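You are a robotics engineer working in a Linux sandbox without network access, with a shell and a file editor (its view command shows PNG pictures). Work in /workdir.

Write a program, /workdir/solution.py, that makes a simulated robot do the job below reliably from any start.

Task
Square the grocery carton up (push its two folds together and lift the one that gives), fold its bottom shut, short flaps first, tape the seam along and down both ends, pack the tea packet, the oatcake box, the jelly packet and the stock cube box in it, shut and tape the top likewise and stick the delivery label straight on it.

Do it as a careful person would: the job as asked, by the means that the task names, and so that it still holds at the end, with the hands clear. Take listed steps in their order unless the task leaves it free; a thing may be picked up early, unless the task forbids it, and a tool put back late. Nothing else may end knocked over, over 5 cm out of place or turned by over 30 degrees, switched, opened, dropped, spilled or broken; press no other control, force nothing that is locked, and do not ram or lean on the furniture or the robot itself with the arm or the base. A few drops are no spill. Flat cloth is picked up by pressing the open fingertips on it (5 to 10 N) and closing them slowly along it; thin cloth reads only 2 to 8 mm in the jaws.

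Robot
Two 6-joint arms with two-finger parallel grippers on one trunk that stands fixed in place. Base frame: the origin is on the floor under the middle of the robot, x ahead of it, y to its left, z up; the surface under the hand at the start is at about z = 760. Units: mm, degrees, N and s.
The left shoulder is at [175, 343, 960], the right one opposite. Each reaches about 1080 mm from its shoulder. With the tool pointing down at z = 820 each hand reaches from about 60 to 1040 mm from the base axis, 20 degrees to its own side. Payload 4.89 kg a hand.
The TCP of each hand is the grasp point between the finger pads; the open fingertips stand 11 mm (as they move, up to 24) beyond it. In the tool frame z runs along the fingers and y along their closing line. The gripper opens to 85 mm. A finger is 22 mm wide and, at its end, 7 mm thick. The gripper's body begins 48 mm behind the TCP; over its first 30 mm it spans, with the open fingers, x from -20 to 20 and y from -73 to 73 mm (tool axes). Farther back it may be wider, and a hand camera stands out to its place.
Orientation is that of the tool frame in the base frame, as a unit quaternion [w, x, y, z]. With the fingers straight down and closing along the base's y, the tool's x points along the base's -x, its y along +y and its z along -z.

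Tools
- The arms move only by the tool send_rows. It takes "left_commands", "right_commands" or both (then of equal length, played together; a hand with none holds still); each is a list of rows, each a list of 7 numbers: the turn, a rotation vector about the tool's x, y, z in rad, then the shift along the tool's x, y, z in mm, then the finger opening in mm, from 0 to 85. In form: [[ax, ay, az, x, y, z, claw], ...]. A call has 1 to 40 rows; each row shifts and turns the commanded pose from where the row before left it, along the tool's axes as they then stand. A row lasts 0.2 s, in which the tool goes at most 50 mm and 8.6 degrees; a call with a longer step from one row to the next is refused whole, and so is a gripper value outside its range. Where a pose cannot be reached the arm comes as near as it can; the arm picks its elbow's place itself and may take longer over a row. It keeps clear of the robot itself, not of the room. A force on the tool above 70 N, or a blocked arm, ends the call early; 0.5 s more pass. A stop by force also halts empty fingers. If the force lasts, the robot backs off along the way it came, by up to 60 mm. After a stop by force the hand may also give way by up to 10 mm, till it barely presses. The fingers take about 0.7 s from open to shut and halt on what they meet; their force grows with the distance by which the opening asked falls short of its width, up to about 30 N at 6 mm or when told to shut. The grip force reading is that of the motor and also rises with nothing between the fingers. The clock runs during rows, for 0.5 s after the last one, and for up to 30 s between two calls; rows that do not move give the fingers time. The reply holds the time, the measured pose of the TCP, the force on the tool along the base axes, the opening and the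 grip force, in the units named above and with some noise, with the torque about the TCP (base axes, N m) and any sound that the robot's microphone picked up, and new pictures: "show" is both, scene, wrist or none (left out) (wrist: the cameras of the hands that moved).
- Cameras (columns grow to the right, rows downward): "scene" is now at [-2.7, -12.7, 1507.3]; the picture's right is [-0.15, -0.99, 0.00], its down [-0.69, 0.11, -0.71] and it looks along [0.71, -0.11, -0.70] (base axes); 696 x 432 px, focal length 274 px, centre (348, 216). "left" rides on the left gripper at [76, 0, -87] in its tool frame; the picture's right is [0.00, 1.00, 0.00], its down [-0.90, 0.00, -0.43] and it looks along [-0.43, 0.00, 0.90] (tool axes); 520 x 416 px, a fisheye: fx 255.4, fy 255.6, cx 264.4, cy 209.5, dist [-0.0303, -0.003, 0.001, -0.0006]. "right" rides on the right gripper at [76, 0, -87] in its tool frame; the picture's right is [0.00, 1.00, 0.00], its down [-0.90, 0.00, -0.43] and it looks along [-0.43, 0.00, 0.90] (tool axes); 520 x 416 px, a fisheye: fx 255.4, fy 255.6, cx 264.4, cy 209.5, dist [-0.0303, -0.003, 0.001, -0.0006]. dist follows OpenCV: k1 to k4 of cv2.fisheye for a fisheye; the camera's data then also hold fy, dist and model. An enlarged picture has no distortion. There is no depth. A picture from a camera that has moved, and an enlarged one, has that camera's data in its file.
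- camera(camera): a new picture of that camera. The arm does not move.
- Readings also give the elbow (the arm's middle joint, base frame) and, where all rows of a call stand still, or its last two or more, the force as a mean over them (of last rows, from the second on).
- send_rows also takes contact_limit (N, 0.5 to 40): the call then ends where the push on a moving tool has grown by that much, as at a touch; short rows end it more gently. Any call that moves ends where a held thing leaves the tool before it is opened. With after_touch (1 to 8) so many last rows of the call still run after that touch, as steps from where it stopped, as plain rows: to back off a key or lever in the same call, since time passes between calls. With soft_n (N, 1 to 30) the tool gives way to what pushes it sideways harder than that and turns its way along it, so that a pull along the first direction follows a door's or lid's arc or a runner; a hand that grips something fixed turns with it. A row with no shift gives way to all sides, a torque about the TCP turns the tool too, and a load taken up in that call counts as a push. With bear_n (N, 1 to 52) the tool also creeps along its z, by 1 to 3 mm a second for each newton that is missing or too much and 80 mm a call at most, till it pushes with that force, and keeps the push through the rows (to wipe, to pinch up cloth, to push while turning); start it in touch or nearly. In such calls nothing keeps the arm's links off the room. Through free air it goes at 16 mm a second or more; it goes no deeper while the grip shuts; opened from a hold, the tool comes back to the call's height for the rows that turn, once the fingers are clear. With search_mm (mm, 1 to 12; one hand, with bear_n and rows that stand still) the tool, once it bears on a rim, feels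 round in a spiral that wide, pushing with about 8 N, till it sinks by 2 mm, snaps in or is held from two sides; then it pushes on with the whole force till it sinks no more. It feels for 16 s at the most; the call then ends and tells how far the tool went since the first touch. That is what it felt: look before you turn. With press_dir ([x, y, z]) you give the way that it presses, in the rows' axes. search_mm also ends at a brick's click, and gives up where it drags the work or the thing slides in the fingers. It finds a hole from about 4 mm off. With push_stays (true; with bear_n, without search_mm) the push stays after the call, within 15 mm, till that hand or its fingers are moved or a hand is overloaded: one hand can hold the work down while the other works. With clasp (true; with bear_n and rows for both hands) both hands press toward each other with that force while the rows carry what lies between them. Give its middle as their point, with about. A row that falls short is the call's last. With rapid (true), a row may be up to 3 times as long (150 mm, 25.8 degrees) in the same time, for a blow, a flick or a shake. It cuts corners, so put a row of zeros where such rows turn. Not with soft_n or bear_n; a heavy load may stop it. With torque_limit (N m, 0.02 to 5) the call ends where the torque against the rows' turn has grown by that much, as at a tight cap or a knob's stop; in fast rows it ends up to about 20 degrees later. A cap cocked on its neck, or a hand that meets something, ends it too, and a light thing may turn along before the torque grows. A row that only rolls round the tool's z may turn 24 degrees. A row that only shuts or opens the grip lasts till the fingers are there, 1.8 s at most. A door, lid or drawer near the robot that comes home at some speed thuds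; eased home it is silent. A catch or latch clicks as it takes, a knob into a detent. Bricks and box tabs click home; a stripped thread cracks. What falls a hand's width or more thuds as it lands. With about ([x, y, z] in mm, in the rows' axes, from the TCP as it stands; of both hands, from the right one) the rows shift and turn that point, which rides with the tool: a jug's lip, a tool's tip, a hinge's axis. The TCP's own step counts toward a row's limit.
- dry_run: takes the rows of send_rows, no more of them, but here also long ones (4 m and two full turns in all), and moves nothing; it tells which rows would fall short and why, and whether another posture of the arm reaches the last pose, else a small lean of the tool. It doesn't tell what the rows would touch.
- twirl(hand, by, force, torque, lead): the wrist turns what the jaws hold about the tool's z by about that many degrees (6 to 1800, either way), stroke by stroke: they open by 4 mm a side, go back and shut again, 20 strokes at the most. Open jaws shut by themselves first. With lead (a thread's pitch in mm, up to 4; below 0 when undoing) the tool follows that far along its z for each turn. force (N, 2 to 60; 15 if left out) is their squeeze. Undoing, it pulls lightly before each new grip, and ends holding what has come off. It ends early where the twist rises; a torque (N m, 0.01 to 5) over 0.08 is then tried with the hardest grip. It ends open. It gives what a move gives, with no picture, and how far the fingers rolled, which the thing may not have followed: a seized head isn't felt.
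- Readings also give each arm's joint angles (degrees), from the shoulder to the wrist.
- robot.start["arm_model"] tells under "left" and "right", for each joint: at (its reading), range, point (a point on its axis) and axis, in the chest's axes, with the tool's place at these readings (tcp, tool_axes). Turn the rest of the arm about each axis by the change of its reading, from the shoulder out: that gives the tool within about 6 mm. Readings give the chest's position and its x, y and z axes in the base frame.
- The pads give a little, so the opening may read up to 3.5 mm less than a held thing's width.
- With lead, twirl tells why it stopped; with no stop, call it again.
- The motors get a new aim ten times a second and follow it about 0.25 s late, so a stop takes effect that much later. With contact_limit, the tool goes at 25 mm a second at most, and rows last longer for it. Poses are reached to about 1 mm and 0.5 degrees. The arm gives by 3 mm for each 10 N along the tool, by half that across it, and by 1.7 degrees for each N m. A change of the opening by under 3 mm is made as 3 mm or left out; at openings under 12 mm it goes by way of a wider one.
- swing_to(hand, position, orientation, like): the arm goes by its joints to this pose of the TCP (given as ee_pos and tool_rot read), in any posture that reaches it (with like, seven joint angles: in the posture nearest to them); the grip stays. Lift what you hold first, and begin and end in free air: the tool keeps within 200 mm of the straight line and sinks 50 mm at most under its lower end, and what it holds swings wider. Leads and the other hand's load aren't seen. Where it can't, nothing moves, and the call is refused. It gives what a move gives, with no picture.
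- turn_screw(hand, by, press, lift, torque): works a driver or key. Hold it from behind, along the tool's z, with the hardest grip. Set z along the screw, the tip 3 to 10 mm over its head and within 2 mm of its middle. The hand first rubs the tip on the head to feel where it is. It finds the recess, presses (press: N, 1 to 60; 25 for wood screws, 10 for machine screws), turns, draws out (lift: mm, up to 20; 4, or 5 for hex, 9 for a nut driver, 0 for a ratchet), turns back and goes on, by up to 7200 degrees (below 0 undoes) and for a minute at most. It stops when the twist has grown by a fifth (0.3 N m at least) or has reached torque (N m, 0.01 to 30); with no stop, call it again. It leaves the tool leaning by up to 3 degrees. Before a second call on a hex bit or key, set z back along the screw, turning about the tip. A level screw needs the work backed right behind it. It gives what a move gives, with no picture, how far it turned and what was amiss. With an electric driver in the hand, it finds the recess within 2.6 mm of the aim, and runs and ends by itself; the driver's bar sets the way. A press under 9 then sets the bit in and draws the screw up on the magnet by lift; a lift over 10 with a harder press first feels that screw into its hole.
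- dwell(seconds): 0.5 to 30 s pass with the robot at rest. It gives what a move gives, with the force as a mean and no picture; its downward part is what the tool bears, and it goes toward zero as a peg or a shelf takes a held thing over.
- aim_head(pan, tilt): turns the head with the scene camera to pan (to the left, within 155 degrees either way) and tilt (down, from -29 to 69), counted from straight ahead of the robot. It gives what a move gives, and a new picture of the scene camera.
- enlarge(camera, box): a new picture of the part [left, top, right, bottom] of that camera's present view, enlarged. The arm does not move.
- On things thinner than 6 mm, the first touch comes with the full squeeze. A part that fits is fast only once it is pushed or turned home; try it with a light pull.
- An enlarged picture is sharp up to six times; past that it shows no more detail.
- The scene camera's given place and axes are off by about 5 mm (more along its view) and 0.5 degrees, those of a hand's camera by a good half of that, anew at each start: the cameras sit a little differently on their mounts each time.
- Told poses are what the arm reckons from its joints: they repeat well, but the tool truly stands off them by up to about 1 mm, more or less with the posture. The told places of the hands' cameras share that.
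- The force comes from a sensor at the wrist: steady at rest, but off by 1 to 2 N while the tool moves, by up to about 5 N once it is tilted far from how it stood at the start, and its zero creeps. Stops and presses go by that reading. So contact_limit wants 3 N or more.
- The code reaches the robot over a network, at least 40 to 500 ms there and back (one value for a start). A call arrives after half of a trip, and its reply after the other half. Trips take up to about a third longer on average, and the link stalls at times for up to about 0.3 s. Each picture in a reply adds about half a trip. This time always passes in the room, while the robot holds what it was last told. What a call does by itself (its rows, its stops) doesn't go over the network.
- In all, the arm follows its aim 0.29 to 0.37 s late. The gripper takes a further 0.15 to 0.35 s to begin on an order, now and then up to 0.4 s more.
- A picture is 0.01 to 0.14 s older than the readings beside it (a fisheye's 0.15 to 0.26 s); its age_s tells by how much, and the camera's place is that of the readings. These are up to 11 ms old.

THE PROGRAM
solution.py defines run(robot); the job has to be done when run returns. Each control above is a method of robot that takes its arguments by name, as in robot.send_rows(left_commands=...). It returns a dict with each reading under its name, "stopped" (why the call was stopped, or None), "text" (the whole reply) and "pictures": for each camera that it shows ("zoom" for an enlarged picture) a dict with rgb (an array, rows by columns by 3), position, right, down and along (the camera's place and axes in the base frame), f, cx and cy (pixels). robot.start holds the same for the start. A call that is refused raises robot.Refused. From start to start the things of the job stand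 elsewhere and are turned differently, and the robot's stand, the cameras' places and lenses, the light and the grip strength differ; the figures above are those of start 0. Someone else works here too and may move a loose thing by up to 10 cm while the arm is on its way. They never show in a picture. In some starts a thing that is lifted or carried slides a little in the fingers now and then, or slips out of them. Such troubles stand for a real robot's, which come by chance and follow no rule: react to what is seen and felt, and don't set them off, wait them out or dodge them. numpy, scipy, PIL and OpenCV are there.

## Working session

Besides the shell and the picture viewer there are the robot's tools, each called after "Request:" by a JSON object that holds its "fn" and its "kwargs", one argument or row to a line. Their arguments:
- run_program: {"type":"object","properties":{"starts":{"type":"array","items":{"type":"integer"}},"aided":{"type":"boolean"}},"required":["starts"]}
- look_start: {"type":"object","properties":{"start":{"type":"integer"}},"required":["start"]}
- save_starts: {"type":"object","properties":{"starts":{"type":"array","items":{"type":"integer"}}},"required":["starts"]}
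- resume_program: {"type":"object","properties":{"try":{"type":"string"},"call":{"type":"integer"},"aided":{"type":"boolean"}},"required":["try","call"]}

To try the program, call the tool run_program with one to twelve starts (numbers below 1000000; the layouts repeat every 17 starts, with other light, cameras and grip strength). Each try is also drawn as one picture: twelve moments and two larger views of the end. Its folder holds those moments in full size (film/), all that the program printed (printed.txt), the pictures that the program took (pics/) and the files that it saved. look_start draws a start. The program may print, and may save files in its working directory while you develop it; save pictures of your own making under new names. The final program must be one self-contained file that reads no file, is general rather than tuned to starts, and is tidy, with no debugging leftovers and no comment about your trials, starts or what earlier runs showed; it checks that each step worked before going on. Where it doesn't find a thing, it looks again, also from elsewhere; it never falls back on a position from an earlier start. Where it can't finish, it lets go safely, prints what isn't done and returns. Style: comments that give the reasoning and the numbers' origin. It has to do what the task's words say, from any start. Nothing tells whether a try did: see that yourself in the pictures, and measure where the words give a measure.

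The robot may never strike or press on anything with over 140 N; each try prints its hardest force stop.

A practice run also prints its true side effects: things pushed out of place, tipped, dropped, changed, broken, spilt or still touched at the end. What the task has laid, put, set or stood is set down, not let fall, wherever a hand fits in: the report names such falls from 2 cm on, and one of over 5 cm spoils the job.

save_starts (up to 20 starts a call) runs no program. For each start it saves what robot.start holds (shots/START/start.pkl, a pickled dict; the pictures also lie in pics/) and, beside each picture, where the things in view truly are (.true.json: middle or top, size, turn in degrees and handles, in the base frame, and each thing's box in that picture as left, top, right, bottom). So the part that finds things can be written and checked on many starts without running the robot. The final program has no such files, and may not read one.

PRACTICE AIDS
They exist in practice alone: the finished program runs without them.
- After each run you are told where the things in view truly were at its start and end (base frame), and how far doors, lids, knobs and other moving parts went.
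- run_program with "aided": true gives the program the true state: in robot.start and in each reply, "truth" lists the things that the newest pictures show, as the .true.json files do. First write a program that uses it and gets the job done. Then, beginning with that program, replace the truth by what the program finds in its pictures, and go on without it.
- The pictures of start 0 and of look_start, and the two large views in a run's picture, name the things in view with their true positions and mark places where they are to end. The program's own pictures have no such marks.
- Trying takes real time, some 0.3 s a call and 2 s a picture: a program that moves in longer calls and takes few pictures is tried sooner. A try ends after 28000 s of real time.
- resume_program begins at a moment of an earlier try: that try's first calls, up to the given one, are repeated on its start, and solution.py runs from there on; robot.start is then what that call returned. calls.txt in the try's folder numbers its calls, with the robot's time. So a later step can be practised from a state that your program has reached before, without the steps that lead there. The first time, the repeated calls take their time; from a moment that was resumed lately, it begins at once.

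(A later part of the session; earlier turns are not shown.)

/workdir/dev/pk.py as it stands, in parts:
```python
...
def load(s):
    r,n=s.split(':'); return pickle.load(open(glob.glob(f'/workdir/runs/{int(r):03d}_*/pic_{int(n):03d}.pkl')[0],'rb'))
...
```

Request:
{"fn": "run_program", "kwargs": {
  "starts": [613891,541727,793996,274445,357406,577872,737767,973937,543873,305078,969713,602208]
}}

```text
start 613891: the program ran to its end; ended at 1442 s after 511 calls; force stops 0; side effects: none; picture: runs/087_start613891/film.png
truly, at the start (base frame, mm): grocery carton middle [749.0, -9.0, 762.0], turned -93.0 degrees; tea packet middle [648.0, 244.0, 784.0], turned -89.0 degrees; grocery carton inside top [704.0, -6.0, 848.0], turned -93.0 degrees; oatcake box middle [727.0, 242.0, 784.0], turned -93.0 degrees; jelly packet middle [806.0, 241.0, 778.0], turned -90.0 degrees; stock cube box middle [885.0, 239.0, 777.0], turned -94.0 degrees; delivery label middle [712.0, -591.0, 835.0], turned -92.0 degrees; grocery carton back bottom flap middle [647.0, -174.0, 772.0], turned to 0.0 degrees (shut 90.0, open 0.0); grocery carton right bottom flap middle [649.0, -209.0, 765.0], turned to -0.0 degrees (shut 90.0, open 0.0); grocery carton back wall middle [741.0, -178.0, 772.0], turned to 178.0 degrees (shut 90.0, open 0.0); grocery carton front bottom flap middle [655.0, -4.0, 762.0], turned to 0.0 degrees (shut 90.0, open 0.0); grocery carton left bottom flap middle [661.0, 31.0, 769.0], turned to 0.0 degrees (shut 90.0, open 0.0); grocery carton back top flap middle [834.0, -183.0, 772.0], turned to 0.0 degrees (shut 90.0, open 0.0); grocery carton left wall middle [751.0, 26.0, 769.0], turned to 2.0 degrees (shut 90.0, open 0.0);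 red tape gun middle [766.0, -443.0, 789.0], turned -7.0 degrees
truly, at the end (base frame, mm): grocery carton middle [783.0, 3.0, 812.0], turned -60.0 degrees; delivery label middle [668.0, -65.0, 865.0], turned 30.0 degrees; red tape gun middle [767.0, -443.0, 789.0], turned -7.0 degrees; label feeder middle [738.0, -592.0, 797.0], turned -92.0 degrees; grocery carton right top flap middle [746.0, -109.0, 859.0], turned to 89.9 degrees (shut 90.0, open 0.0); grocery tray middle [766.0, 242.0, 766.0], turned -91.0 degrees; grocery carton back top flap middle [671.0, -63.0, 863.0], turned to 90.1 degrees (shut 90.0, open 0.0); grocery carton back wall middle [633.0, -85.0, 812.0], turned to 91.0 degrees (shut 90.0, open 0.0); grocery carton right wall middle [768.0, -147.0, 812.0], turned to 89.0 degrees (shut 90.0, open 0.0)
truly, parts that move: grocery carton back bottom flap turns from 90 (shut) to 0 (open) degrees: 0 at the start, -0.2 to 90.3 on the way, 90 at the end; grocery carton right bottom flap turns from 90 (shut) to 0 (open) degrees: -0 at the start, -0.7 to 95.1 on the way, 89.7 at the end; grocery carton back wall turns from 90 (shut) to 0 (open) degrees: 178 at the start, 45 to 178 on the way, 91 at the end; grocery carton front bottom flap turns from 90 (shut) to 0 (open) degrees: 0 at the start, 0 to 90.3 on the way, 90 at the end; grocery carton left bottom flap turns from 90 (shut) to 0 (open) degrees: 0 at the start, 0 to 95.8 on the way, 89.7 at the end; grocery carton back top flap turns from 90 (shut) to 0 (open) degrees: 0 at the start, 0 to 90.3 on the way, 90.1 at the end; grocery carton left wall turns from 90 (shut) to 0 (open) degrees: 2 at the start, 2 to 135 on the way, 89 at the end; grocery carton left top flap turns from 90 (shut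) to 0 (open) degrees: 0 at the start, 0 to 94.8 on the way, 89.9 at the end
The carton is packed, taped and labelled.

start 541727: the program ran to its end; ended at 1458 s after 520 calls; force stops 0; side effects: none; picture: runs/087_start541727/film.png
truly, at the start (base frame, mm): tea packet middle [647.0, 324.0, 784.0], turned -92.0 degrees; grocery carton inside top [699.0, 82.0, 848.0], turned -95.0 degrees; oatcake box middle [726.0, 319.0, 784.0], turned -96.0 degrees; jelly packet middle [805.0, 314.0, 778.0], turned -93.0 degrees; stock cube box middle [884.0, 308.0, 777.0], turned -97.0 degrees; delivery label middle [796.0, -506.0, 835.0], turned -96.0 degrees; grocery carton back bottom flap middle [636.0, -83.0, 772.0], turned to 0.0 degrees (shut 90.0, open 0.0); grocery carton back wall middle [730.0, -91.0, 772.0], turned to 178.0 degrees (shut 90.0, open 0.0); grocery carton left bottom flap middle [657.0, 121.0, 769.0], turned to 0.0 degrees (shut 90.0, open 0.0); grocery carton front bottom flap middle [650.0, 86.0, 762.0], turned to 0.0 degrees (shut 90.0, open 0.0); grocery carton back top flap middle [824.0, -98.0, 772.0], turned to 0.0 degrees (shut 90.0, open 0.0); red tape gun middle [758.0, -327.0, 789.0], turned -1.0 degrees; grocery tray middle [766.0, 316.0, 766.0], turned -94.0 degrees; grocery carton left wall middle [747.0, 114.0, 769.0], turned to 2.0 degrees (shut 90.0, open 0.0)
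truly, at the end (base frame, mm): grocery carton middle [781.0, 3.0, 812.0], turned -61.0 degrees; delivery label middle [667.0, -63.0, 865.0], turned 30.0 degrees; red tape gun middle [757.0, -323.0, 789.0], turned 3.0 degrees; grocery tray middle [766.0, 316.0, 766.0], turned -94.0 degrees; label feeder middle [822.0, -508.0, 797.0], turned -96.0 degrees; grocery carton right top flap middle [743.0, -110.0, 859.0], turned to 89.9 degrees (shut 90.0, open 0.0); grocery carton back top flap middle [669.0, -63.0, 863.0], turned to 90.1 degrees (shut 90.0, open 0.0); grocery carton back wall middle [631.0, -84.0, 812.0], turned to 91.4 degrees (shut 90.0, open 0.0); grocery carton right wall middle [765.0, -147.0, 812.0], turned to 88.6 degrees (shut 90.0, open 0.0); grocery carton left wall middle [647.0, 66.0, 812.0], turned to 88.6 degrees (shut 90.0, open 0.0)
truly, parts that move: grocery carton back bottom flap turns from 90 (shut) to 0 (open) degrees: 0 at the start, -0.1 to 90.3 on the way, 90 at the end; grocery carton back wall turns from 90 (shut) to 0 (open) degrees: 178 at the start, 45 to 178 on the way, 91.4 at the end; grocery carton left bottom flap turns from 90 (shut) to 0 (open) degrees: 0 at the start, 0 to 96.1 on the way, 89.7 at the end; grocery carton front bottom flap turns from 90 (shut) to 0 (open) degrees: 0 at the start, 0 to 90.3 on the way, 90 at the end; grocery carton back top flap turns from 90 (shut) to 0 (open) degrees: 0 at the start, 0 to 90.3 on the way, 90.1 at the end; grocery carton left wall turns from 90 (shut) to 0 (open) degrees: 2 at the start, 2 to 135 on the way, 88.6 at the end; grocery carton left top flap turns from 90 (shut) to 0 (open) degrees: 0 at the start, 0 to 96.6 on the way, 89.9 at the end; grocery carton front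 top flap turns from 90 (shut) to 0 (open) degrees: 0 at the start, -0.1 to 90.3 on the way, 90.2 at the end
The carton is packed, taped and labelled.

start 793996: the program ran to its end; ended at 1516 s after 511 calls; force stops 0; side effects: none; picture: runs/087_start793996/film.png
truly, at the start (base frame, mm): grocery carton middle [734.0, -4.0, 762.0], turned -92.0 degrees; tea packet middle [637.0, 249.0, 784.0], turned -89.0 degrees; grocery carton inside top [690.0, -2.0, 848.0], turned -92.0 degrees; oatcake box middle [716.0, 248.0, 784.0], turned -93.0 degrees; jelly packet middle [795.0, 247.0, 778.0], turned -90.0 degrees; stock cube box middle [874.0, 246.0, 777.0], turned -94.0 degrees; delivery label middle [660.0, -544.0, 835.0], turned -85.0 degrees; grocery carton back bottom flap middle [635.0, -170.0, 772.0], turned to 0.0 degrees (shut 90.0, open 0.0); grocery tray middle [755.0, 247.0, 766.0], turned -91.0 degrees; grocery carton back wall middle [729.0, -173.0, 772.0], turned to 178.0 degrees (shut 90.0, open 0.0); grocery carton front bottom flap middle [641.0, 0.0, 762.0], turned to 0.0 degrees (shut 90.0, open 0.0); grocery carton left bottom flap middle [646.0, 34.0, 769.0], turned to 0.0 degrees (shut 90.0, open 0.0); grocery carton back top flap middle [822.0, -177.0, 772.0], turned to 0.0 degrees (shut 90.0, open 0.0); red tape gun middle [758.0, -397.0, 789.0], turned -1.0 degrees
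truly, at the end (base frame, mm): grocery carton middle [771.0, 1.0, 812.0], turned -60.0 degrees; delivery label middle [657.0, -68.0, 865.0], turned 30.0 degrees; label feeder middle [686.0, -542.0, 797.0], turned -85.0 degrees; red tape gun middle [758.0, -396.0, 789.0], turned -2.0 degrees; grocery carton right top flap middle [735.0, -112.0, 859.0], turned to 89.9 degrees (shut 90.0, open 0.0); grocery tray middle [755.0, 247.0, 766.0], turned -91.0 degrees; grocery carton back top flap middle [659.0, -67.0, 863.0], turned to 90.1 degrees (shut 90.0, open 0.0); grocery carton back wall middle [622.0, -88.0, 812.0], turned to 91.0 degrees (shut 90.0, open 0.0); grocery carton right wall middle [757.0, -149.0, 812.0], turned to 89.0 degrees (shut 90.0, open 0.0)
truly, parts that move: grocery carton back bottom flap turns from 90 (shut) to 0 (open) degrees: 0 at the start, 0 to 90.3 on the way, 90 at the end; grocery carton back wall turns from 90 (shut) to 0 (open) degrees: 178 at the start, 45 to 178 on the way, 91 at the end; grocery carton front bottom flap turns from 90 (shut) to 0 (open) degrees: 0 at the start, 0 to 90.3 on the way, 90 at the end; grocery carton left bottom flap turns from 90 (shut) to 0 (open) degrees: 0 at the start, -0.1 to 98.3 on the way, 89.7 at the end; grocery carton back top flap turns from 90 (shut) to 0 (open) degrees: 0 at the start, 0 to 90.3 on the way, 90.1 at the end; grocery carton left wall turns from 90 (shut) to 0 (open) degrees: 2 at the start, 2 to 135 on the way, 89 at the end; grocery carton left top flap turns from 90 (shut) to 0 (open) degrees: 0 at the start, 0 to 96.2 on the way, 89.9 at the end; grocery carton front top flap turns from 90 (shut) to 0 (open) degrees: 0 at the start, -0.1 to 90.3 on the way, 90.2 at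 the end
The carton is packed, taped and labelled.

start 274445: the program ran to its end; ended at 1548 s after 510 calls; force stops 0; side effects: none; picture: runs/087_start274445/film.png
truly, at the start (base frame, mm): tea packet middle [637.0, 320.0, 784.0], turned -89.0 degrees; grocery carton inside top [698.0, 72.0, 848.0], turned -91.0 degrees; oatcake box middle [716.0, 319.0, 784.0], turned -93.0 degrees; jelly packet middle [795.0, 318.0, 778.0], turned -90.0 degrees; stock cube box middle [874.0, 317.0, 777.0], turned -94.0 degrees; delivery label middle [719.0, -476.0, 835.0], turned -91.0 degrees; grocery carton back bottom flap middle [646.0, -97.0, 772.0], turned to 0.0 degrees (shut 90.0, open 0.0); grocery carton back wall middle [740.0, -98.0, 772.0], turned to 178.0 degrees (shut 90.0, open 0.0); grocery carton front bottom flap middle [648.0, 73.0, 762.0], turned to 0.0 degrees (shut 90.0, open 0.0); red tape gun middle [758.0, -327.0, 789.0], turned -1.0 degrees; grocery tray middle [755.0, 318.0, 766.0], turned -91.0 degrees; grocery carton back top flap middle [834.0, -99.0, 772.0], turned to 0.0 degrees (shut 90.0, open 0.0); grocery carton left bottom flap middle [653.0, 108.0, 769.0], turned to 0.0 degrees (shut 90.0, open 0.0); grocery carton left wall middle [743.0, 107.0, 769.0], turned to 2.0 degrees (shut 90.0, open 0.0)
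truly, at the end (base frame, mm): grocery carton middle [773.0, 3.0, 812.0], turned -61.0 degrees; delivery label middle [659.0, -63.0, 865.0], turned 30.0 degrees; label feeder middle [745.0, -477.0, 797.0], turned -91.0 degrees; red tape gun middle [758.0, -320.0, 789.0], turned 4.0 degrees; grocery tray middle [755.0, 318.0, 766.0], turned -91.0 degrees; grocery carton right top flap middle [736.0, -110.0, 859.0], turned to 89.9 degrees (shut 90.0, open 0.0); grocery carton back top flap middle [661.0, -64.0, 863.0], turned to 90.1 degrees (shut 90.0, open 0.0); grocery carton right wall middle [758.0, -147.0, 812.0], turned to 88.6 degrees (shut 90.0, open 0.0); grocery carton back wall middle [623.0, -85.0, 812.0], turned to 91.4 degrees (shut 90.0, open 0.0)
truly, parts that move: grocery carton back bottom flap turns from 90 (shut) to 0 (open) degrees: 0 at the start, -0.4 to 90.3 on the way, 90 at the end; grocery carton back wall turns from 90 (shut) to 0 (open) degrees: 178 at the start, 45 to 178 on the way, 91.4 at the end; grocery carton front bottom flap turns from 90 (shut) to 0 (open) degrees: 0 at the start, 0 to 90.3 on the way, 90 at the end; grocery carton back top flap turns from 90 (shut) to 0 (open) degrees: 0 at the start, 0 to 90.3 on the way, 90.1 at the end; grocery carton left bottom flap turns from 90 (shut) to 0 (open) degrees: 0 at the start, -0.3 to 95 on the way, 89.7 at the end; grocery carton left wall turns from 90 (shut) to 0 (open) degrees: 2 at the start, 2 to 135 on the way, 88.6 at the end; grocery carton left top flap turns from 90 (shut) to 0 (open) degrees: 0 at the start, 0 to 94.5 on the way, 89.9 at the end; grocery carton front top flap turns from 90 (shut) to 0 (open) degrees: 0 at the start, -0.1 to 90.3 on the way, 90.2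 at the end
The carton is packed, taped and labelled.

start 357406: the program ran to its end; ended at 1531 s after 529 calls; force stops 0; side effects: none; picture: runs/087_start357406/film.png
truly, at the start (base frame, mm): grocery carton middle [742.0, 72.0, 762.0], turned -91.0 degrees; tea packet middle [637.0, 320.0, 784.0], turned -89.0 degrees; grocery carton inside top [698.0, 72.0, 848.0], turned -91.0 degrees; oatcake box middle [716.0, 319.0, 784.0], turned -93.0 degrees; jelly packet middle [795.0, 318.0, 778.0], turned -90.0 degrees; stock cube box middle [874.0, 317.0, 777.0], turned -94.0 degrees; delivery label middle [719.0, -476.0, 835.0], turned -91.0 degrees; grocery tray middle [755.0, 318.0, 766.0], turned -91.0 degrees; grocery carton back bottom flap middle [646.0, -97.0, 772.0], turned to 0.0 degrees (shut 90.0, open 0.0); grocery carton back wall middle [740.0, -98.0, 772.0], turned to 178.0 degrees (shut 90.0, open 0.0); red tape gun middle [758.0, -327.0, 789.0], turned -1.0 degrees; grocery carton left bottom flap middle [653.0, 108.0, 769.0], turned to 0.0 degrees (shut 90.0, open 0.0); grocery carton left wall middle [743.0, 107.0, 769.0], turned to 2.0 degrees (shut 90.0, open 0.0); grocery carton front bottom flap middle [648.0, 73.0, 762.0], turned to 0.0 degrees (shut 90.0, open 0.0)
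truly, at the end (base frame, mm): grocery carton middle [770.0, 2.0, 812.0], turned -61.0 degrees; delivery label middle [655.0, -64.0, 865.0], turned 30.0 degrees; label feeder middle [745.0, -477.0, 797.0], turned -91.0 degrees; red tape gun middle [759.0, -323.0, 789.0], turned 4.0 degrees; grocery tray middle [755.0, 318.0, 766.0], turned -91.0 degrees; grocery carton right top flap middle [732.0, -111.0, 859.0], turned to 89.9 degrees (shut 90.0, open 0.0); grocery carton back top flap middle [657.0, -65.0, 863.0], turned to 90.1 degrees (shut 90.0, open 0.0); grocery carton right wall middle [754.0, -149.0, 812.0], turned to 88.8 degrees (shut 90.0, open 0.0); grocery carton back wall middle [620.0, -86.0, 812.0], turned to 91.2 degrees (shut 90.0, open 0.0); grocery carton left wall middle [635.0, 64.0, 812.0], turned to 88.8 degrees (shut 90.0, open 0.0)
truly, parts that move: grocery carton back bottom flap turns from 90 (shut) to 0 (open) degrees: 0 at the start, 0 to 90.3 on the way, 90 at the end; grocery carton back wall turns from 90 (shut) to 0 (open) degrees: 178 at the start, 45 to 178 on the way, 91.2 at the end; grocery carton left bottom flap turns from 90 (shut) to 0 (open) degrees: 0 at the start, 0 to 95.7 on the way, 89.7 at the end; grocery carton left wall turns from 90 (shut) to 0 (open) degrees: 2 at the start, 2 to 135 on the way, 88.8 at the end; grocery carton front bottom flap turns from 90 (shut) to 0 (open) degrees: 0 at the start, 0 to 90.3 on the way, 90 at the end; grocery carton left top flap turns from 90 (shut) to 0 (open) degrees: 0 at the start, 0 to 95.3 on the way, 89.9 at the end; grocery carton front top flap turns from 90 (shut) to 0 (open) degrees: 0 at the start, 0 to 90.3 on the way, 90.2 at the end; grocery carton back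 top flap turns from 90 (shut) to 0 (open) degrees: 0 at the start, 0 to 90.3 on the way, 90.1 at the end
The carton is packed, taped and labelled.

start 577872: the program ran to its end; ended at 1538 s after 540 calls; force stops 0; side effects: none; picture: runs/087_start577872/film.png
truly, at the start (base frame, mm): tea packet middle [707.0, 249.0, 784.0], turned -89.0 degrees; grocery carton inside top [768.0, 2.0, 848.0], turned -91.0 degrees; oatcake box middle [786.0, 248.0, 784.0], turned -93.0 degrees; jelly packet middle [865.0, 247.0, 778.0], turned -90.0 degrees; stock cube box middle [944.0, 246.0, 777.0], turned -94.0 degrees; delivery label middle [869.0, -570.0, 835.0], turned -86.0 degrees; grocery carton back bottom flap middle [717.0, -168.0, 772.0], turned to 0.0 degrees (shut 90.0, open 0.0); grocery carton back wall middle [811.0, -169.0, 772.0], turned to 178.0 degrees (shut 90.0, open 0.0); red tape gun middle [828.0, -397.0, 789.0], turned -1.0 degrees; grocery carton back top flap middle [905.0, -170.0, 772.0], turned to 0.0 degrees (shut 90.0, open 0.0); grocery carton front bottom flap middle [719.0, 2.0, 762.0], turned to 0.0 degrees (shut 90.0, open 0.0); grocery carton left bottom flap middle [723.0, 37.0, 769.0], turned to 0.0 degrees (shut 90.0, open 0.0); grocery tray middle [826.0, 247.0, 766.0], turned -91.0 degrees; grocery carton left wall middle [813.0, 36.0, 769.0], turned to 2.0 degrees (shut 90.0, open 0.0); label feeder middle [895.0, -568.0, 797.0], turned -86.0 degrees
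truly, at the end (base frame, mm): grocery carton middle [819.0, 3.0, 812.0], turned -61.0 degrees; delivery label middle [704.0, -63.0, 865.0], turned 29.0 degrees; red tape gun middle [829.0, -394.0, 789.0], turned -1.0 degrees; grocery carton right top flap middle [781.0, -110.0, 859.0], turned to 89.9 degrees (shut 90.0, open 0.0); grocery carton back top flap middle [706.0, -63.0, 863.0], turned to 90.1 degrees (shut 90.0, open 0.0); grocery carton back wall middle [668.0, -84.0, 812.0], turned to 91.3 degrees (shut 90.0, open 0.0)
truly, parts that move: grocery carton back bottom flap turns from 90 (shut) to 0 (open) degrees: 0 at the start, 0 to 90.3 on the way, 90 at the end; grocery carton back wall turns from 90 (shut) to 0 (open) degrees: 178 at the start, 45 to 178 on the way, 91.3 at the end; grocery carton back top flap turns from 90 (shut) to 0 (open) degrees: 0 at the start, 0 to 90.3 on the way, 90.1 at the end; grocery carton front bottom flap turns from 90 (shut) to 0 (open) degrees: 0 at the start, 0 to 90.3 on the way, 90 at the end; grocery carton left bottom flap turns from 90 (shut) to 0 (open) degrees: 0 at the start, -0.2 to 94.8 on the way, 89.7 at the end; grocery carton left wall turns from 90 (shut) to 0 (open) degrees: 2 at the start, 2 to 135 on the way, 88.7 at the end; grocery carton left top flap turns from 90 (shut) to 0 (open) degrees: 0 at the start, 0 to 95.5 on the way, 89.9 at the end; grocery carton front top flap turns from 90 (shut) to 0 (open) degrees: 0 at the start, 0 to 90.3 on the way, 90.2 at the end
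Trouble: the stock cube box slipped out of the fingers
The carton is packed, taped and labelled.

start 737767: the program ran to its end; ended at 1575 s after 517 calls; force stops 0; side effects: none; picture: runs/087_start737767/film.png
truly, at the start (base frame, mm): grocery carton middle [742.0, 72.0, 762.0], turned -91.0 degrees; tea packet middle [644.0, 321.0, 784.0], turned -89.0 degrees; grocery carton inside top [698.0, 72.0, 848.0], turned -91.0 degrees; oatcake box middle [723.0, 319.0, 784.0], turned -93.0 degrees; jelly packet middle [802.0, 317.0, 778.0], turned -90.0 degrees; stock cube box middle [881.0, 315.0, 777.0], turned -94.0 degrees; delivery label middle [796.0, -515.0, 835.0], turned -86.0 degrees; grocery carton back bottom flap middle [646.0, -97.0, 772.0], turned to 0.0 degrees (shut 90.0, open 0.0); grocery carton back wall middle [740.0, -98.0, 772.0], turned to 178.0 degrees (shut 90.0, open 0.0); red tape gun middle [758.0, -327.0, 789.0], turned -1.0 degrees; grocery carton back top flap middle [834.0, -99.0, 772.0], turned to 0.0 degrees (shut 90.0, open 0.0); grocery carton front bottom flap middle [648.0, 73.0, 762.0], turned to 0.0 degrees (shut 90.0, open 0.0); grocery tray middle [762.0, 318.0, 766.0], turned -91.0 degrees; grocery carton left bottom flap middle [653.0, 108.0, 769.0], turned to 0.0 degrees (shut 90.0, open 0.0); grocery carton left wall middle [743.0, 107.0, 769.0], turned to 2.0 degrees (shut 90.0, open 0.0)
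truly, at the end (base frame, mm): grocery carton middle [779.0, 3.0, 812.0], turned -60.0 degrees; delivery label middle [666.0, -66.0, 865.0], turned 30.0 degrees; red tape gun middle [758.0, -319.0, 789.0], turned 3.0 degrees; grocery tray middle [762.0, 318.0, 766.0], turned -91.0 degrees; label feeder middle [822.0, -513.0, 797.0], turned -86.0 degrees; grocery carton right top flap middle [744.0, -110.0, 859.0], turned to 89.9 degrees (shut 90.0, open 0.0); grocery carton back top flap middle [668.0, -65.0, 863.0], turned to 90.1 degrees (shut 90.0, open 0.0); grocery carton back wall middle [631.0, -86.0, 812.0], turned to 90.9 degrees (shut 90.0, open 0.0); grocery carton right wall middle [766.0, -147.0, 812.0], turned to 89.1 degrees (shut 90.0, open 0.0)
truly, parts that move: grocery carton back bottom flap turns from 90 (shut) to 0 (open) degrees: 0 at the start, -0.4 to 90.3 on the way, 90 at the end; grocery carton back wall turns from 90 (shut) to 0 (open) degrees: 178 at the start, 45 to 178 on the way, 90.9 at the end; grocery carton back top flap turns from 90 (shut) to 0 (open) degrees: 0 at the start, 0 to 90.3 on the way, 90.1 at the end; grocery carton front bottom flap turns from 90 (shut) to 0 (open) degrees: 0 at the start, 0 to 90.3 on the way, 90 at the end; grocery carton left bottom flap turns from 90 (shut) to 0 (open) degrees: 0 at the start, -0.4 to 95.8 on the way, 89.7 at the end; grocery carton left wall turns from 90 (shut) to 0 (open) degrees: 2 at the start, 2 to 135 on the way, 89.1 at the end; grocery carton left top flap turns from 90 (shut) to 0 (open) degrees: 0 at the start, 0 to 94.9 on the way, 89.9 at the end; grocery carton front top flap turns from 90 (shut) to 0 (open) degrees: 0 at the start, -0.2 to 90.3 on the way,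 90.2 at the end
The carton is packed, taped and labelled.

start 973937: the program ran to its end; ended at 1448 s after 518 calls; force stops 0; side effects: none; picture: runs/087_start973937/film.png
truly, at the start (base frame, mm): tea packet middle [707.0, 249.0, 784.0], turned -89.0 degrees; grocery carton inside top [760.0, -19.0, 848.0], turned -100.0 degrees; oatcake box middle [786.0, 248.0, 784.0], turned -93.0 degrees; jelly packet middle [865.0, 247.0, 778.0], turned -90.0 degrees; stock cube box middle [944.0, 246.0, 777.0], turned -94.0 degrees; delivery label middle [846.0, -569.0, 835.0], turned -90.0 degrees; grocery carton back bottom flap middle [683.0, -178.0, 772.0], turned to 0.0 degrees (shut 90.0, open 0.0); grocery carton back wall middle [776.0, -194.0, 772.0], turned to 178.0 degrees (shut 90.0, open 0.0); grocery carton front bottom flap middle [712.0, -10.0, 762.0], turned to 0.0 degrees (shut 90.0, open 0.0); grocery tray middle [826.0, 248.0, 766.0], turned -91.0 degrees; grocery carton left bottom flap middle [722.0, 23.0, 769.0], turned to 0.0 degrees (shut 90.0, open 0.0); grocery carton back top flap middle [868.0, -209.0, 772.0], turned to 0.0 degrees (shut 90.0, open 0.0); grocery carton left wall middle [810.0, 8.0, 769.0], turned to 2.0 degrees (shut 90.0, open 0.0)
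truly, at the end (base frame, mm): grocery carton middle [818.0, 3.0, 812.0], turned -61.0 degrees; delivery label middle [705.0, -65.0, 865.0], turned 29.0 degrees; red tape gun middle [829.0, -394.0, 789.0], turned -1.0 degrees; grocery carton back top flap middle [706.0, -64.0, 863.0], turned to 90.1 degrees (shut 90.0, open 0.0); grocery carton right top flap middle [781.0, -110.0, 859.0], turned to 89.9 degrees (shut 90.0, open 0.0); grocery carton back wall middle [669.0, -85.0, 812.0], turned to 91.3 degrees (shut 90.0, open 0.0)
truly, parts that move: grocery carton back bottom flap turns from 90 (shut) to 0 (open) degrees: 0 at the start, 0 to 90.3 on the way, 90 at the end; grocery carton back wall turns from 90 (shut) to 0 (open) degrees: 178 at the start, 45 to 178 on the way, 91.3 at the end; grocery carton front bottom flap turns from 90 (shut) to 0 (open) degrees: 0 at the start, 0 to 90.3 on the way, 90 at the end; grocery carton left bottom flap turns from 90 (shut) to 0 (open) degrees: 0 at the start, -0.6 to 96 on the way, 89.7 at the end; grocery carton back top flap turns from 90 (shut) to 0 (open) degrees: 0 at the start, 0 to 90.3 on the way, 90.1 at the end; grocery carton left wall turns from 90 (shut) to 0 (open) degrees: 2 at the start, 2 to 135 on the way, 88.7 at the end; grocery carton left top flap turns from 90 (shut) to 0 (open) degrees: 0 at the start, 0 to 96 on the way, 89.9 at the end; grocery carton front top flap turns from 90 (shut) to 0 (open) degrees: 0 at the start, 0 to 90.3 on the way, 90.2 at the end
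The carton is packed, taped and labelled.

start 543873: the program ran to its end; ended at 1432 s after 516 calls; force stops 0; side effects: none; picture: runs/087_start543873/film.png
truly, at the start (base frame, mm): tea packet middle [719.0, 246.0, 784.0], turned -91.0 degrees; grocery carton inside top [759.0, -14.0, 848.0], turned -97.0 degrees; oatcake box middle [798.0, 243.0, 784.0], turned -95.0 degrees; jelly packet middle [877.0, 239.0, 778.0], turned -92.0 degrees; stock cube box middle [956.0, 235.0, 777.0], turned -96.0 degrees; delivery label middle [811.0, -553.0, 835.0], turned -96.0 degrees; grocery carton right bottom flap middle [689.0, -212.0, 765.0], turned to -0.0 degrees (shut 90.0, open 0.0); grocery carton back bottom flap middle [689.0, -176.0, 772.0], turned to 0.0 degrees (shut 90.0, open 0.0); grocery carton back wall middle [782.0, -188.0, 772.0], turned to 178.0 degrees (shut 90.0, open 0.0); red tape gun middle [828.0, -397.0, 789.0], turned -1.0 degrees; grocery carton back top flap middle [876.0, -200.0, 772.0], turned to 0.0 degrees (shut 90.0, open 0.0); grocery carton front bottom flap middle [711.0, -8.0, 762.0], turned to 0.0 degrees (shut 90.0, open 0.0); grocery carton left bottom flap middle [719.0, 27.0, 769.0], turned to 0.0 degrees (shut 90.0, open 0.0); grocery carton left wall middle [808.0, 15.0, 769.0], turned to 2.0 degrees (shut 90.0, open 0.0); grocery tray middle [837.0, 241.0, 766.0], turned -93.0 degrees; label feeder middle [837.0, -556.0, 797.0], turned -96.0 degrees
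truly, at the end (base frame, mm): grocery carton middle [819.0, 5.0, 812.0], turned -61.0 degrees; delivery label middle [704.0, -63.0, 865.0], turned 30.0 degrees; red tape gun middle [831.0, -396.0, 789.0], turned -2.0 degrees; grocery carton back top flap middle [707.0, -62.0, 863.0], turned to 90.1 degrees (shut 90.0, open 0.0); grocery carton right top flap middle [781.0, -109.0, 859.0], turned to 89.9 degrees (shut 90.0, open 0.0); grocery carton back wall middle [669.0, -83.0, 812.0], turned to 91.4 degrees (shut 90.0, open 0.0); label feeder middle [837.0, -556.0, 797.0], turned -96.0 degrees
truly, parts that move: grocery carton right bottom flap turns from 90 (shut) to 0 (open) degrees: -0 at the start, -0.2 to 95.4 on the way, 89.7 at the end; grocery carton back bottom flap turns from 90 (shut) to 0 (open) degrees: 0 at the start, -0.5 to 90.3 on the way, 90 at the end; grocery carton back wall turns from 90 (shut) to 0 (open) degrees: 178 at the start, 45 to 178 on the way, 91.4 at the end; grocery carton back top flap turns from 90 (shut) to 0 (open) degrees: 0 at the start, 0 to 90.3 on the way, 90.1 at the end; grocery carton front bottom flap turns from 90 (shut) to 0 (open) degrees: 0 at the start, 0 to 90.3 on the way, 90 at the end; grocery carton left bottom flap turns from 90 (shut) to 0 (open) degrees: 0 at the start, -0.1 to 96.4 on the way, 89.7 at the end; grocery carton left wall turns from 90 (shut) to 0 (open) degrees: 2 at the start, 2 to 135 on the way, 88.6 at the end; grocery carton left top flap turns from 90 (shut) to 0 (open) degrees: 0 at the start, 0 to 96 on the way, 89.9 at the end
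The carton is packed, taped and labelled.

start 305078: the program ran to its end; ended at 1433 s after 529 calls; force stops 0; side effects: none; picture: runs/087_start305078/film.png
truly, at the start (base frame, mm): tea packet middle [652.0, 318.0, 784.0], turned -89.0 degrees; grocery carton inside top [701.0, 62.0, 848.0], turned -101.0 degrees; oatcake box middle [731.0, 317.0, 784.0], turned -93.0 degrees; jelly packet middle [810.0, 316.0, 778.0], turned -90.0 degrees; stock cube box middle [889.0, 315.0, 777.0], turned -94.0 degrees; delivery label middle [716.0, -494.0, 835.0], turned -89.0 degrees; grocery carton back bottom flap middle [621.0, -96.0, 772.0], turned to 0.0 degrees (shut 90.0, open 0.0); grocery carton left bottom flap middle [663.0, 105.0, 769.0], turned to 0.0 degrees (shut 90.0, open 0.0); grocery tray middle [771.0, 316.0, 766.0], turned -91.0 degrees; grocery carton front bottom flap middle [653.0, 71.0, 762.0], turned to 0.0 degrees (shut 90.0, open 0.0); grocery carton back wall middle [713.0, -114.0, 772.0], turned to 178.0 degrees (shut 90.0, open 0.0); grocery carton left wall middle [752.0, 88.0, 769.0], turned to 2.0 degrees (shut 90.0, open 0.0); red tape gun middle [758.0, -327.0, 789.0], turned -1.0 degrees; grocery carton back top flap middle [805.0, -132.0, 772.0], turned to 0.0 degrees (shut 90.0, open 0.0)
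truly, at the end (base frame, mm): grocery carton middle [791.0, 3.0, 812.0], turned -60.0 degrees; delivery label middle [678.0, -64.0, 865.0], turned 30.0 degrees; label feeder middle [742.0, -493.0, 797.0], turned -89.0 degrees; red tape gun middle [757.0, -322.0, 789.0], turned 3.0 degrees; grocery tray middle [771.0, 316.0, 766.0], turned -91.0 degrees; grocery carton right top flap middle [755.0, -110.0, 859.0], turned to 90.0 degrees (shut 90.0, open 0.0); grocery carton back top flap middle [680.0, -64.0, 863.0], turned to 90.1 degrees (shut 90.0, open 0.0); grocery carton back wall middle [642.0, -86.0, 812.0], turned to 91.2 degrees (shut 90.0, open 0.0); grocery carton right wall middle [777.0, -147.0, 812.0], turned to 88.8 degrees (shut 90.0, open 0.0)
truly, parts that move: grocery carton back bottom flap turns from 90 (shut) to 0 (open) degrees: 0 at the start, 0 to 90.3 on the way, 90 at the end; grocery carton left bottom flap turns from 90 (shut) to 0 (open) degrees: 0 at the start, -0.2 to 96.2 on the way, 89.7 at the end; grocery carton front bottom flap turns from 90 (shut) to 0 (open) degrees: 0 at the start, 0 to 90.3 on the way, 90 at the end; grocery carton back wall turns from 90 (shut) to 0 (open) degrees: 178 at the start, 45 to 178 on the way, 91.2 at the end; grocery carton left wall turns from 90 (shut) to 0 (open) degrees: 2 at the start, 2 to 135 on the way, 88.8 at the end; grocery carton back top flap turns from 90 (shut) to 0 (open) degrees: 0 at the start, -0.6 to 90.3 on the way, 90.1 at the end; grocery carton left top flap turns from 90 (shut) to 0 (open) degrees: 0 at the start, 0 to 95.4 on the way, 90 at the end; grocery carton front top flap turns from 90 (shut) to 0 (open) degrees: 0 at the start, 0 to 90.3 on the way, 90.2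 at the end
The carton is packed, taped and labelled.

start 969713: the program ran to its end; ended at 1475 s after 517 calls; force stops 0; side effects: none; picture: runs/087_start969713/film.png
truly, at the start (base frame, mm): tea packet middle [637.0, 320.0, 784.0], turned -89.0 degrees; grocery carton inside top [698.0, 73.0, 848.0], turned -91.0 degrees; oatcake box middle [716.0, 319.0, 784.0], turned -93.0 degrees; jelly packet middle [795.0, 318.0, 778.0], turned -90.0 degrees; stock cube box middle [874.0, 317.0, 777.0], turned -94.0 degrees; delivery label middle [719.0, -476.0, 835.0], turned -91.0 degrees; grocery carton back bottom flap middle [646.0, -97.0, 772.0], turned to 0.0 degrees (shut 90.0, open 0.0); grocery carton back wall middle [740.0, -98.0, 772.0], turned to 178.0 degrees (shut 90.0, open 0.0); grocery carton front bottom flap middle [648.0, 73.0, 762.0], turned to 0.0 degrees (shut 90.0, open 0.0); grocery carton left bottom flap middle [653.0, 108.0, 769.0], turned to 0.0 degrees (shut 90.0, open 0.0); grocery carton back top flap middle [834.0, -99.0, 772.0], turned to 0.0 degrees (shut 90.0, open 0.0); grocery carton left wall middle [743.0, 107.0, 769.0], turned to 2.0 degrees (shut 90.0, open 0.0); grocery tray middle [755.0, 318.0, 766.0], turned -91.0 degrees; red tape gun middle [758.0, -326.0, 789.0], turned -1.0 degrees; grocery carton front top flap middle [836.0, 71.0, 762.0], turned to 0.0 degrees (shut 90.0, open 0.0); grocery carton left top flap middle [832.0, 106.0, 769.0], turned to 0.0 degrees (shut 90.0, open 0.0)
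truly, at the end (base frame, mm): grocery carton middle [771.0, 1.0, 812.0], turned -61.0 degrees; delivery label middle [657.0, -64.0, 865.0], turned 30.0 degrees; label feeder middle [745.0, -476.0, 797.0], turned -91.0 degrees; red tape gun middle [758.0, -323.0, 789.0], turned 3.0 degrees; grocery tray middle [755.0, 318.0, 766.0], turned -91.0 degrees; grocery carton right top flap middle [733.0, -112.0, 859.0], turned to 89.9 degrees (shut 90.0, open 0.0); grocery carton back top flap middle [658.0, -65.0, 863.0], turned to 90.1 degrees (shut 90.0, open 0.0); grocery carton right wall middle [754.0, -149.0, 812.0], turned to 88.8 degrees (shut 90.0, open 0.0); grocery carton back wall middle [620.0, -86.0, 812.0], turned to 91.2 degrees (shut 90.0, open 0.0); grocery carton left wall middle [636.0, 64.0, 812.0], turned to 88.8 degrees (shut 90.0, open 0.0)
truly, parts that move: grocery carton back bottom flap turns from 90 (shut) to 0 (open) degrees: 0 at the start, -0.5 to 90.3 on the way, 90 at the end; grocery carton back wall turns from 90 (shut) to 0 (open) degrees: 178 at the start, 45 to 178 on the way, 91.2 at the end; grocery carton front bottom flap turns from 90 (shut) to 0 (open) degrees: 0 at the start, 0 to 90.3 on the way, 90 at the end; grocery carton left bottom flap turns from 90 (shut) to 0 (open) degrees: 0 at the start, -0.4 to 95.9 on the way, 89.7 at the end; grocery carton back top flap turns from 90 (shut) to 0 (open) degrees: 0 at the start, -0.1 to 90.3 on the way, 90.1 at the end; grocery carton left wall turns from 90 (shut) to 0 (open) degrees: 2 at the start, 2 to 135 on the way, 88.8 at the end; grocery carton front top flap turns from 90 (shut) to 0 (open) degrees: 0 at the start, -0.1 to 90.3 on the way, 90.2 at the end; grocery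 carton left top flap turns from 90 (shut) to 0 (open) degrees: 0 at the start, 0 to 95.3 on the way, 89.9 at the end
The carton is packed, taped and labelled.

start 602208: the program ran to its end; ended at 1487 s after 528 calls; force stops 0; side effects: none; picture: runs/087_start602208/film.png
truly, at the start (base frame, mm): grocery carton middle [750.0, 15.0, 762.0], turned -96.0 degrees; tea packet middle [640.0, 247.0, 784.0], turned -88.0 degrees; grocery carton inside top [706.0, 20.0, 848.0], turned -96.0 degrees; oatcake box middle [719.0, 247.0, 784.0], turned -92.0 degrees; jelly packet middle [798.0, 246.0, 778.0], turned -89.0 degrees; stock cube box middle [877.0, 246.0, 777.0], turned -93.0 degrees; delivery label middle [674.0, -557.0, 835.0], turned -94.0 degrees; grocery tray middle [758.0, 247.0, 766.0], turned -90.0 degrees; grocery carton back bottom flap middle [640.0, -145.0, 772.0], turned to 0.0 degrees (shut 90.0, open 0.0); grocery carton back wall middle [734.0, -154.0, 772.0], turned to 178.0 degrees (shut 90.0, open 0.0); grocery carton back top flap middle [827.0, -163.0, 772.0], turned to 0.0 degrees (shut 90.0, open 0.0); red tape gun middle [758.0, -397.0, 789.0], turned -1.0 degrees; grocery carton left bottom flap middle [664.0, 59.0, 769.0], turned to 0.0 degrees (shut 90.0, open 0.0); grocery carton left wall middle [754.0, 50.0, 769.0], turned to 2.0 degrees (shut 90.0, open 0.0); grocery carton front bottom flap middle [657.0, 24.0, 762.0], turned to 0.0 degrees (shut 90.0, open 0.0); grocery carton left top flap middle [843.0, 41.0, 769.0], turned to 0.0 degrees (shut 90.0, open 0.0)
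truly, at the end (base frame, mm): grocery carton middle [775.0, 2.0, 812.0], turned -60.0 degrees; delivery label middle [661.0, -65.0, 865.0], turned 31.0 degrees; label feeder middle [700.0, -559.0, 797.0], turned -94.0 degrees; red tape gun middle [762.0, -394.0, 789.0], turned -1.0 degrees; grocery carton right top flap middle [739.0, -110.0, 859.0], turned to 90.0 degrees (shut 90.0, open 0.0); grocery tray middle [758.0, 247.0, 766.0], turned -90.0 degrees; grocery carton back top flap middle [663.0, -64.0, 863.0], turned to 90.1 degrees (shut 90.0, open 0.0); grocery carton back wall middle [626.0, -85.0, 812.0], turned to 90.9 degrees (shut 90.0, open 0.0); grocery carton right wall middle [761.0, -147.0, 812.0], turned to 89.1 degrees (shut 90.0, open 0.0); grocery carton left wall middle [640.0, 64.0, 812.0], turned to 89.1 degrees (shut 90.0, open 0.0)
truly, parts that move: grocery carton back bottom flap turns from 90 (shut) to 0 (open) degrees: 0 at the start, 0 to 90.3 on the way, 90 at the end; grocery carton back wall turns from 90 (shut) to 0 (open) degrees: 178 at the start, 45 to 178 on the way, 90.9 at the end; grocery carton back top flap turns from 90 (shut) to 0 (open) degrees: 0 at the start, 0 to 90.3 on the way, 90.1 at the end; grocery carton left bottom flap turns from 90 (shut) to 0 (open) degrees: 0 at the start, 0 to 97 on the way, 89.7 at the end; grocery carton left wall turns from 90 (shut) to 0 (open) degrees: 2 at the start, 2 to 135 on the way, 89.1 at the end; grocery carton front bottom flap turns from 90 (shut) to 0 (open) degrees: 0 at the start, 0 to 90.3 on the way, 90 at the end; grocery carton left top flap turns from 90 (shut) to 0 (open) degrees: 0 at the start, 0 to 95 on the way, 90 at the end; grocery carton front top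 flap turns from 90 (shut) to 0 (open) degrees: 0 at the start, -0.3 to 90.3 on the way, 90.2 at the end
The carton is packed, taped and labelled.
```

```bash
cd /workdir; cmp solution.py dev/old/v10/solution.py && cmp solution.py runs/087_start613891/solution.py && echo same; ls runs/087_start613891/pics/*.png | xargs -n1 basename | tr '\n' ' '; echo; ls runs/087_start577872/pics/*.png | xargs -n1 basename | tr '\n' ' '; cat runs/087_start613891/pics/$(ls runs/087_start613891/pics | grep json | tail -1)
```

```text
same
000_left.png 000_right.png 000_scene.png 005_left.png 009_left.png 013_left.png 017_left.png 021_left.png 027_right.png 031_right.png 035_right.png 039_right.png 043_right.png 049_left.png 072_left.png 075_left.png 093_left.png 096_left.png 113_left.png 117_left.png 130_left.png 160_left.png 163_left.png 167_right.png 173_right.png 183_right.png 239_right.png 248_left.png 251_left.png 256_right.png 260_left.png 272_left.png 286_left.png 289_left.png 303_left.png 306_left.png 310_left.png 324_left.png 327_left.png 330_left.png 344_left.png 347_left.png 350_left.png 363_left.png 366_left.png 369_left.png 382_left.png 385_left.png 397_left.png 424_left.png 427_left.png 431_right.png 436_right.png 445_right.png 497_right.png 506_left.png 509_left.png 513_right.png 517_left.png 521_right.png 532_left.png 567_left.png 
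000_left.png 000_right.png 000_scene.png 005_left.png 009_left.png 013_left.png 017_left.png 021_left.png 027_right.png 031_right.png 035_right.png 039_right.png 043_right.png 049_left.png 071_left.png 074_left.png 093_left.png 096_left.png 113_left.png 117_left.png 130_left.png 160_left.png 163_left.png 168_right.png 173_right.png 183_right.png 243_right.png 252_left.png 255_left.png 259_right.png 264_left.png 276_left.png 290_left.png 293_left.png 307_left.png 310_left.png 313_left.png 327_left.png 330_left.png 334_left.png 348_left.png 351_left.png 354_left.png 367_left.png 370_left.png 373_left.png 383_left.png 387_left.png 390_left.png 393_left.png 405_left.png 409_left.png 420_left.png 447_left.png 450_left.png 454_right.png 459_right.png 470_right.png 527_right.png 535_left.png 538_left.png 542_right.png 546_left.png 551_right.png 561_left.png 597_left.png {"position": [707.0, -41.2, 1167.6], "right": [0.5005, -0.8657, 0.001], "down": [-0.8169, -0.472, 0.3315], "along": [-0.2865, -0.1667, -0.9434], "f": 255.4, "cx": 264.4, "cy": 209.5, "fy": 255.6, "dist": [-0.0303, -0.003, 0.001, -0.0006], "model": "fisheye", "age_s": 0.238}
```

```bash
cd /workdir; cat > dev/t28.py <<'E'
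import glob, json, sys
from PIL import Image, ImageDraw
W,H=228,170
def rows(d):
    fs=sorted(glob.glob(d+'/pics/*_*.png')); z=[json.load(open(f[:-3]+'json'))['position'][2] for f in fs]
    pairs=[i for i in range(1,len(fs)) if 'left' in fs[i-1] and 'right' in fs[i] and abs(z[i]-z[i-1])<12 and (abs(z[i]-1108)<12 or abs(z[i]-1024)<12)]
    b,t=pairs[0],pairs[-1]
    k=max(i for i in range(t-2) if 'right' in fs[i] and 'left' in fs[i-1])   # first gun look for the top
    return [fs[b-1],fs[b-2],fs[b],fs[k-3],fs[t-1],fs[-1],fs[t]]
ds=sorted(glob.glob('runs/087*'))
for part in (0,1):
    im=Image.new('RGB',(W*7,H*6))
    for r,d in enumerate(ds[part*6:part*6+6]):
        for c,f in enumerate(rows(d)):
            box={0:(280,60,520,240),4:(280,60,520,240),2:(10,60,250,240),6:(10,60,250,240)}.get(c,(130,50,400,252))
            a=Image.open(f).convert('RGB').crop(box).resize((W,H),Image.LANCZOS)
            if c==0: ImageDraw.Draw(a).text((2,2),d.split('start')[1],fill=(0,0,255))
            im.paste(a,(c*W,r*H))
    im.save('/tmp/m%d.png'%part)
E
python3 dev/t28.py
```

```text
(no output)
```

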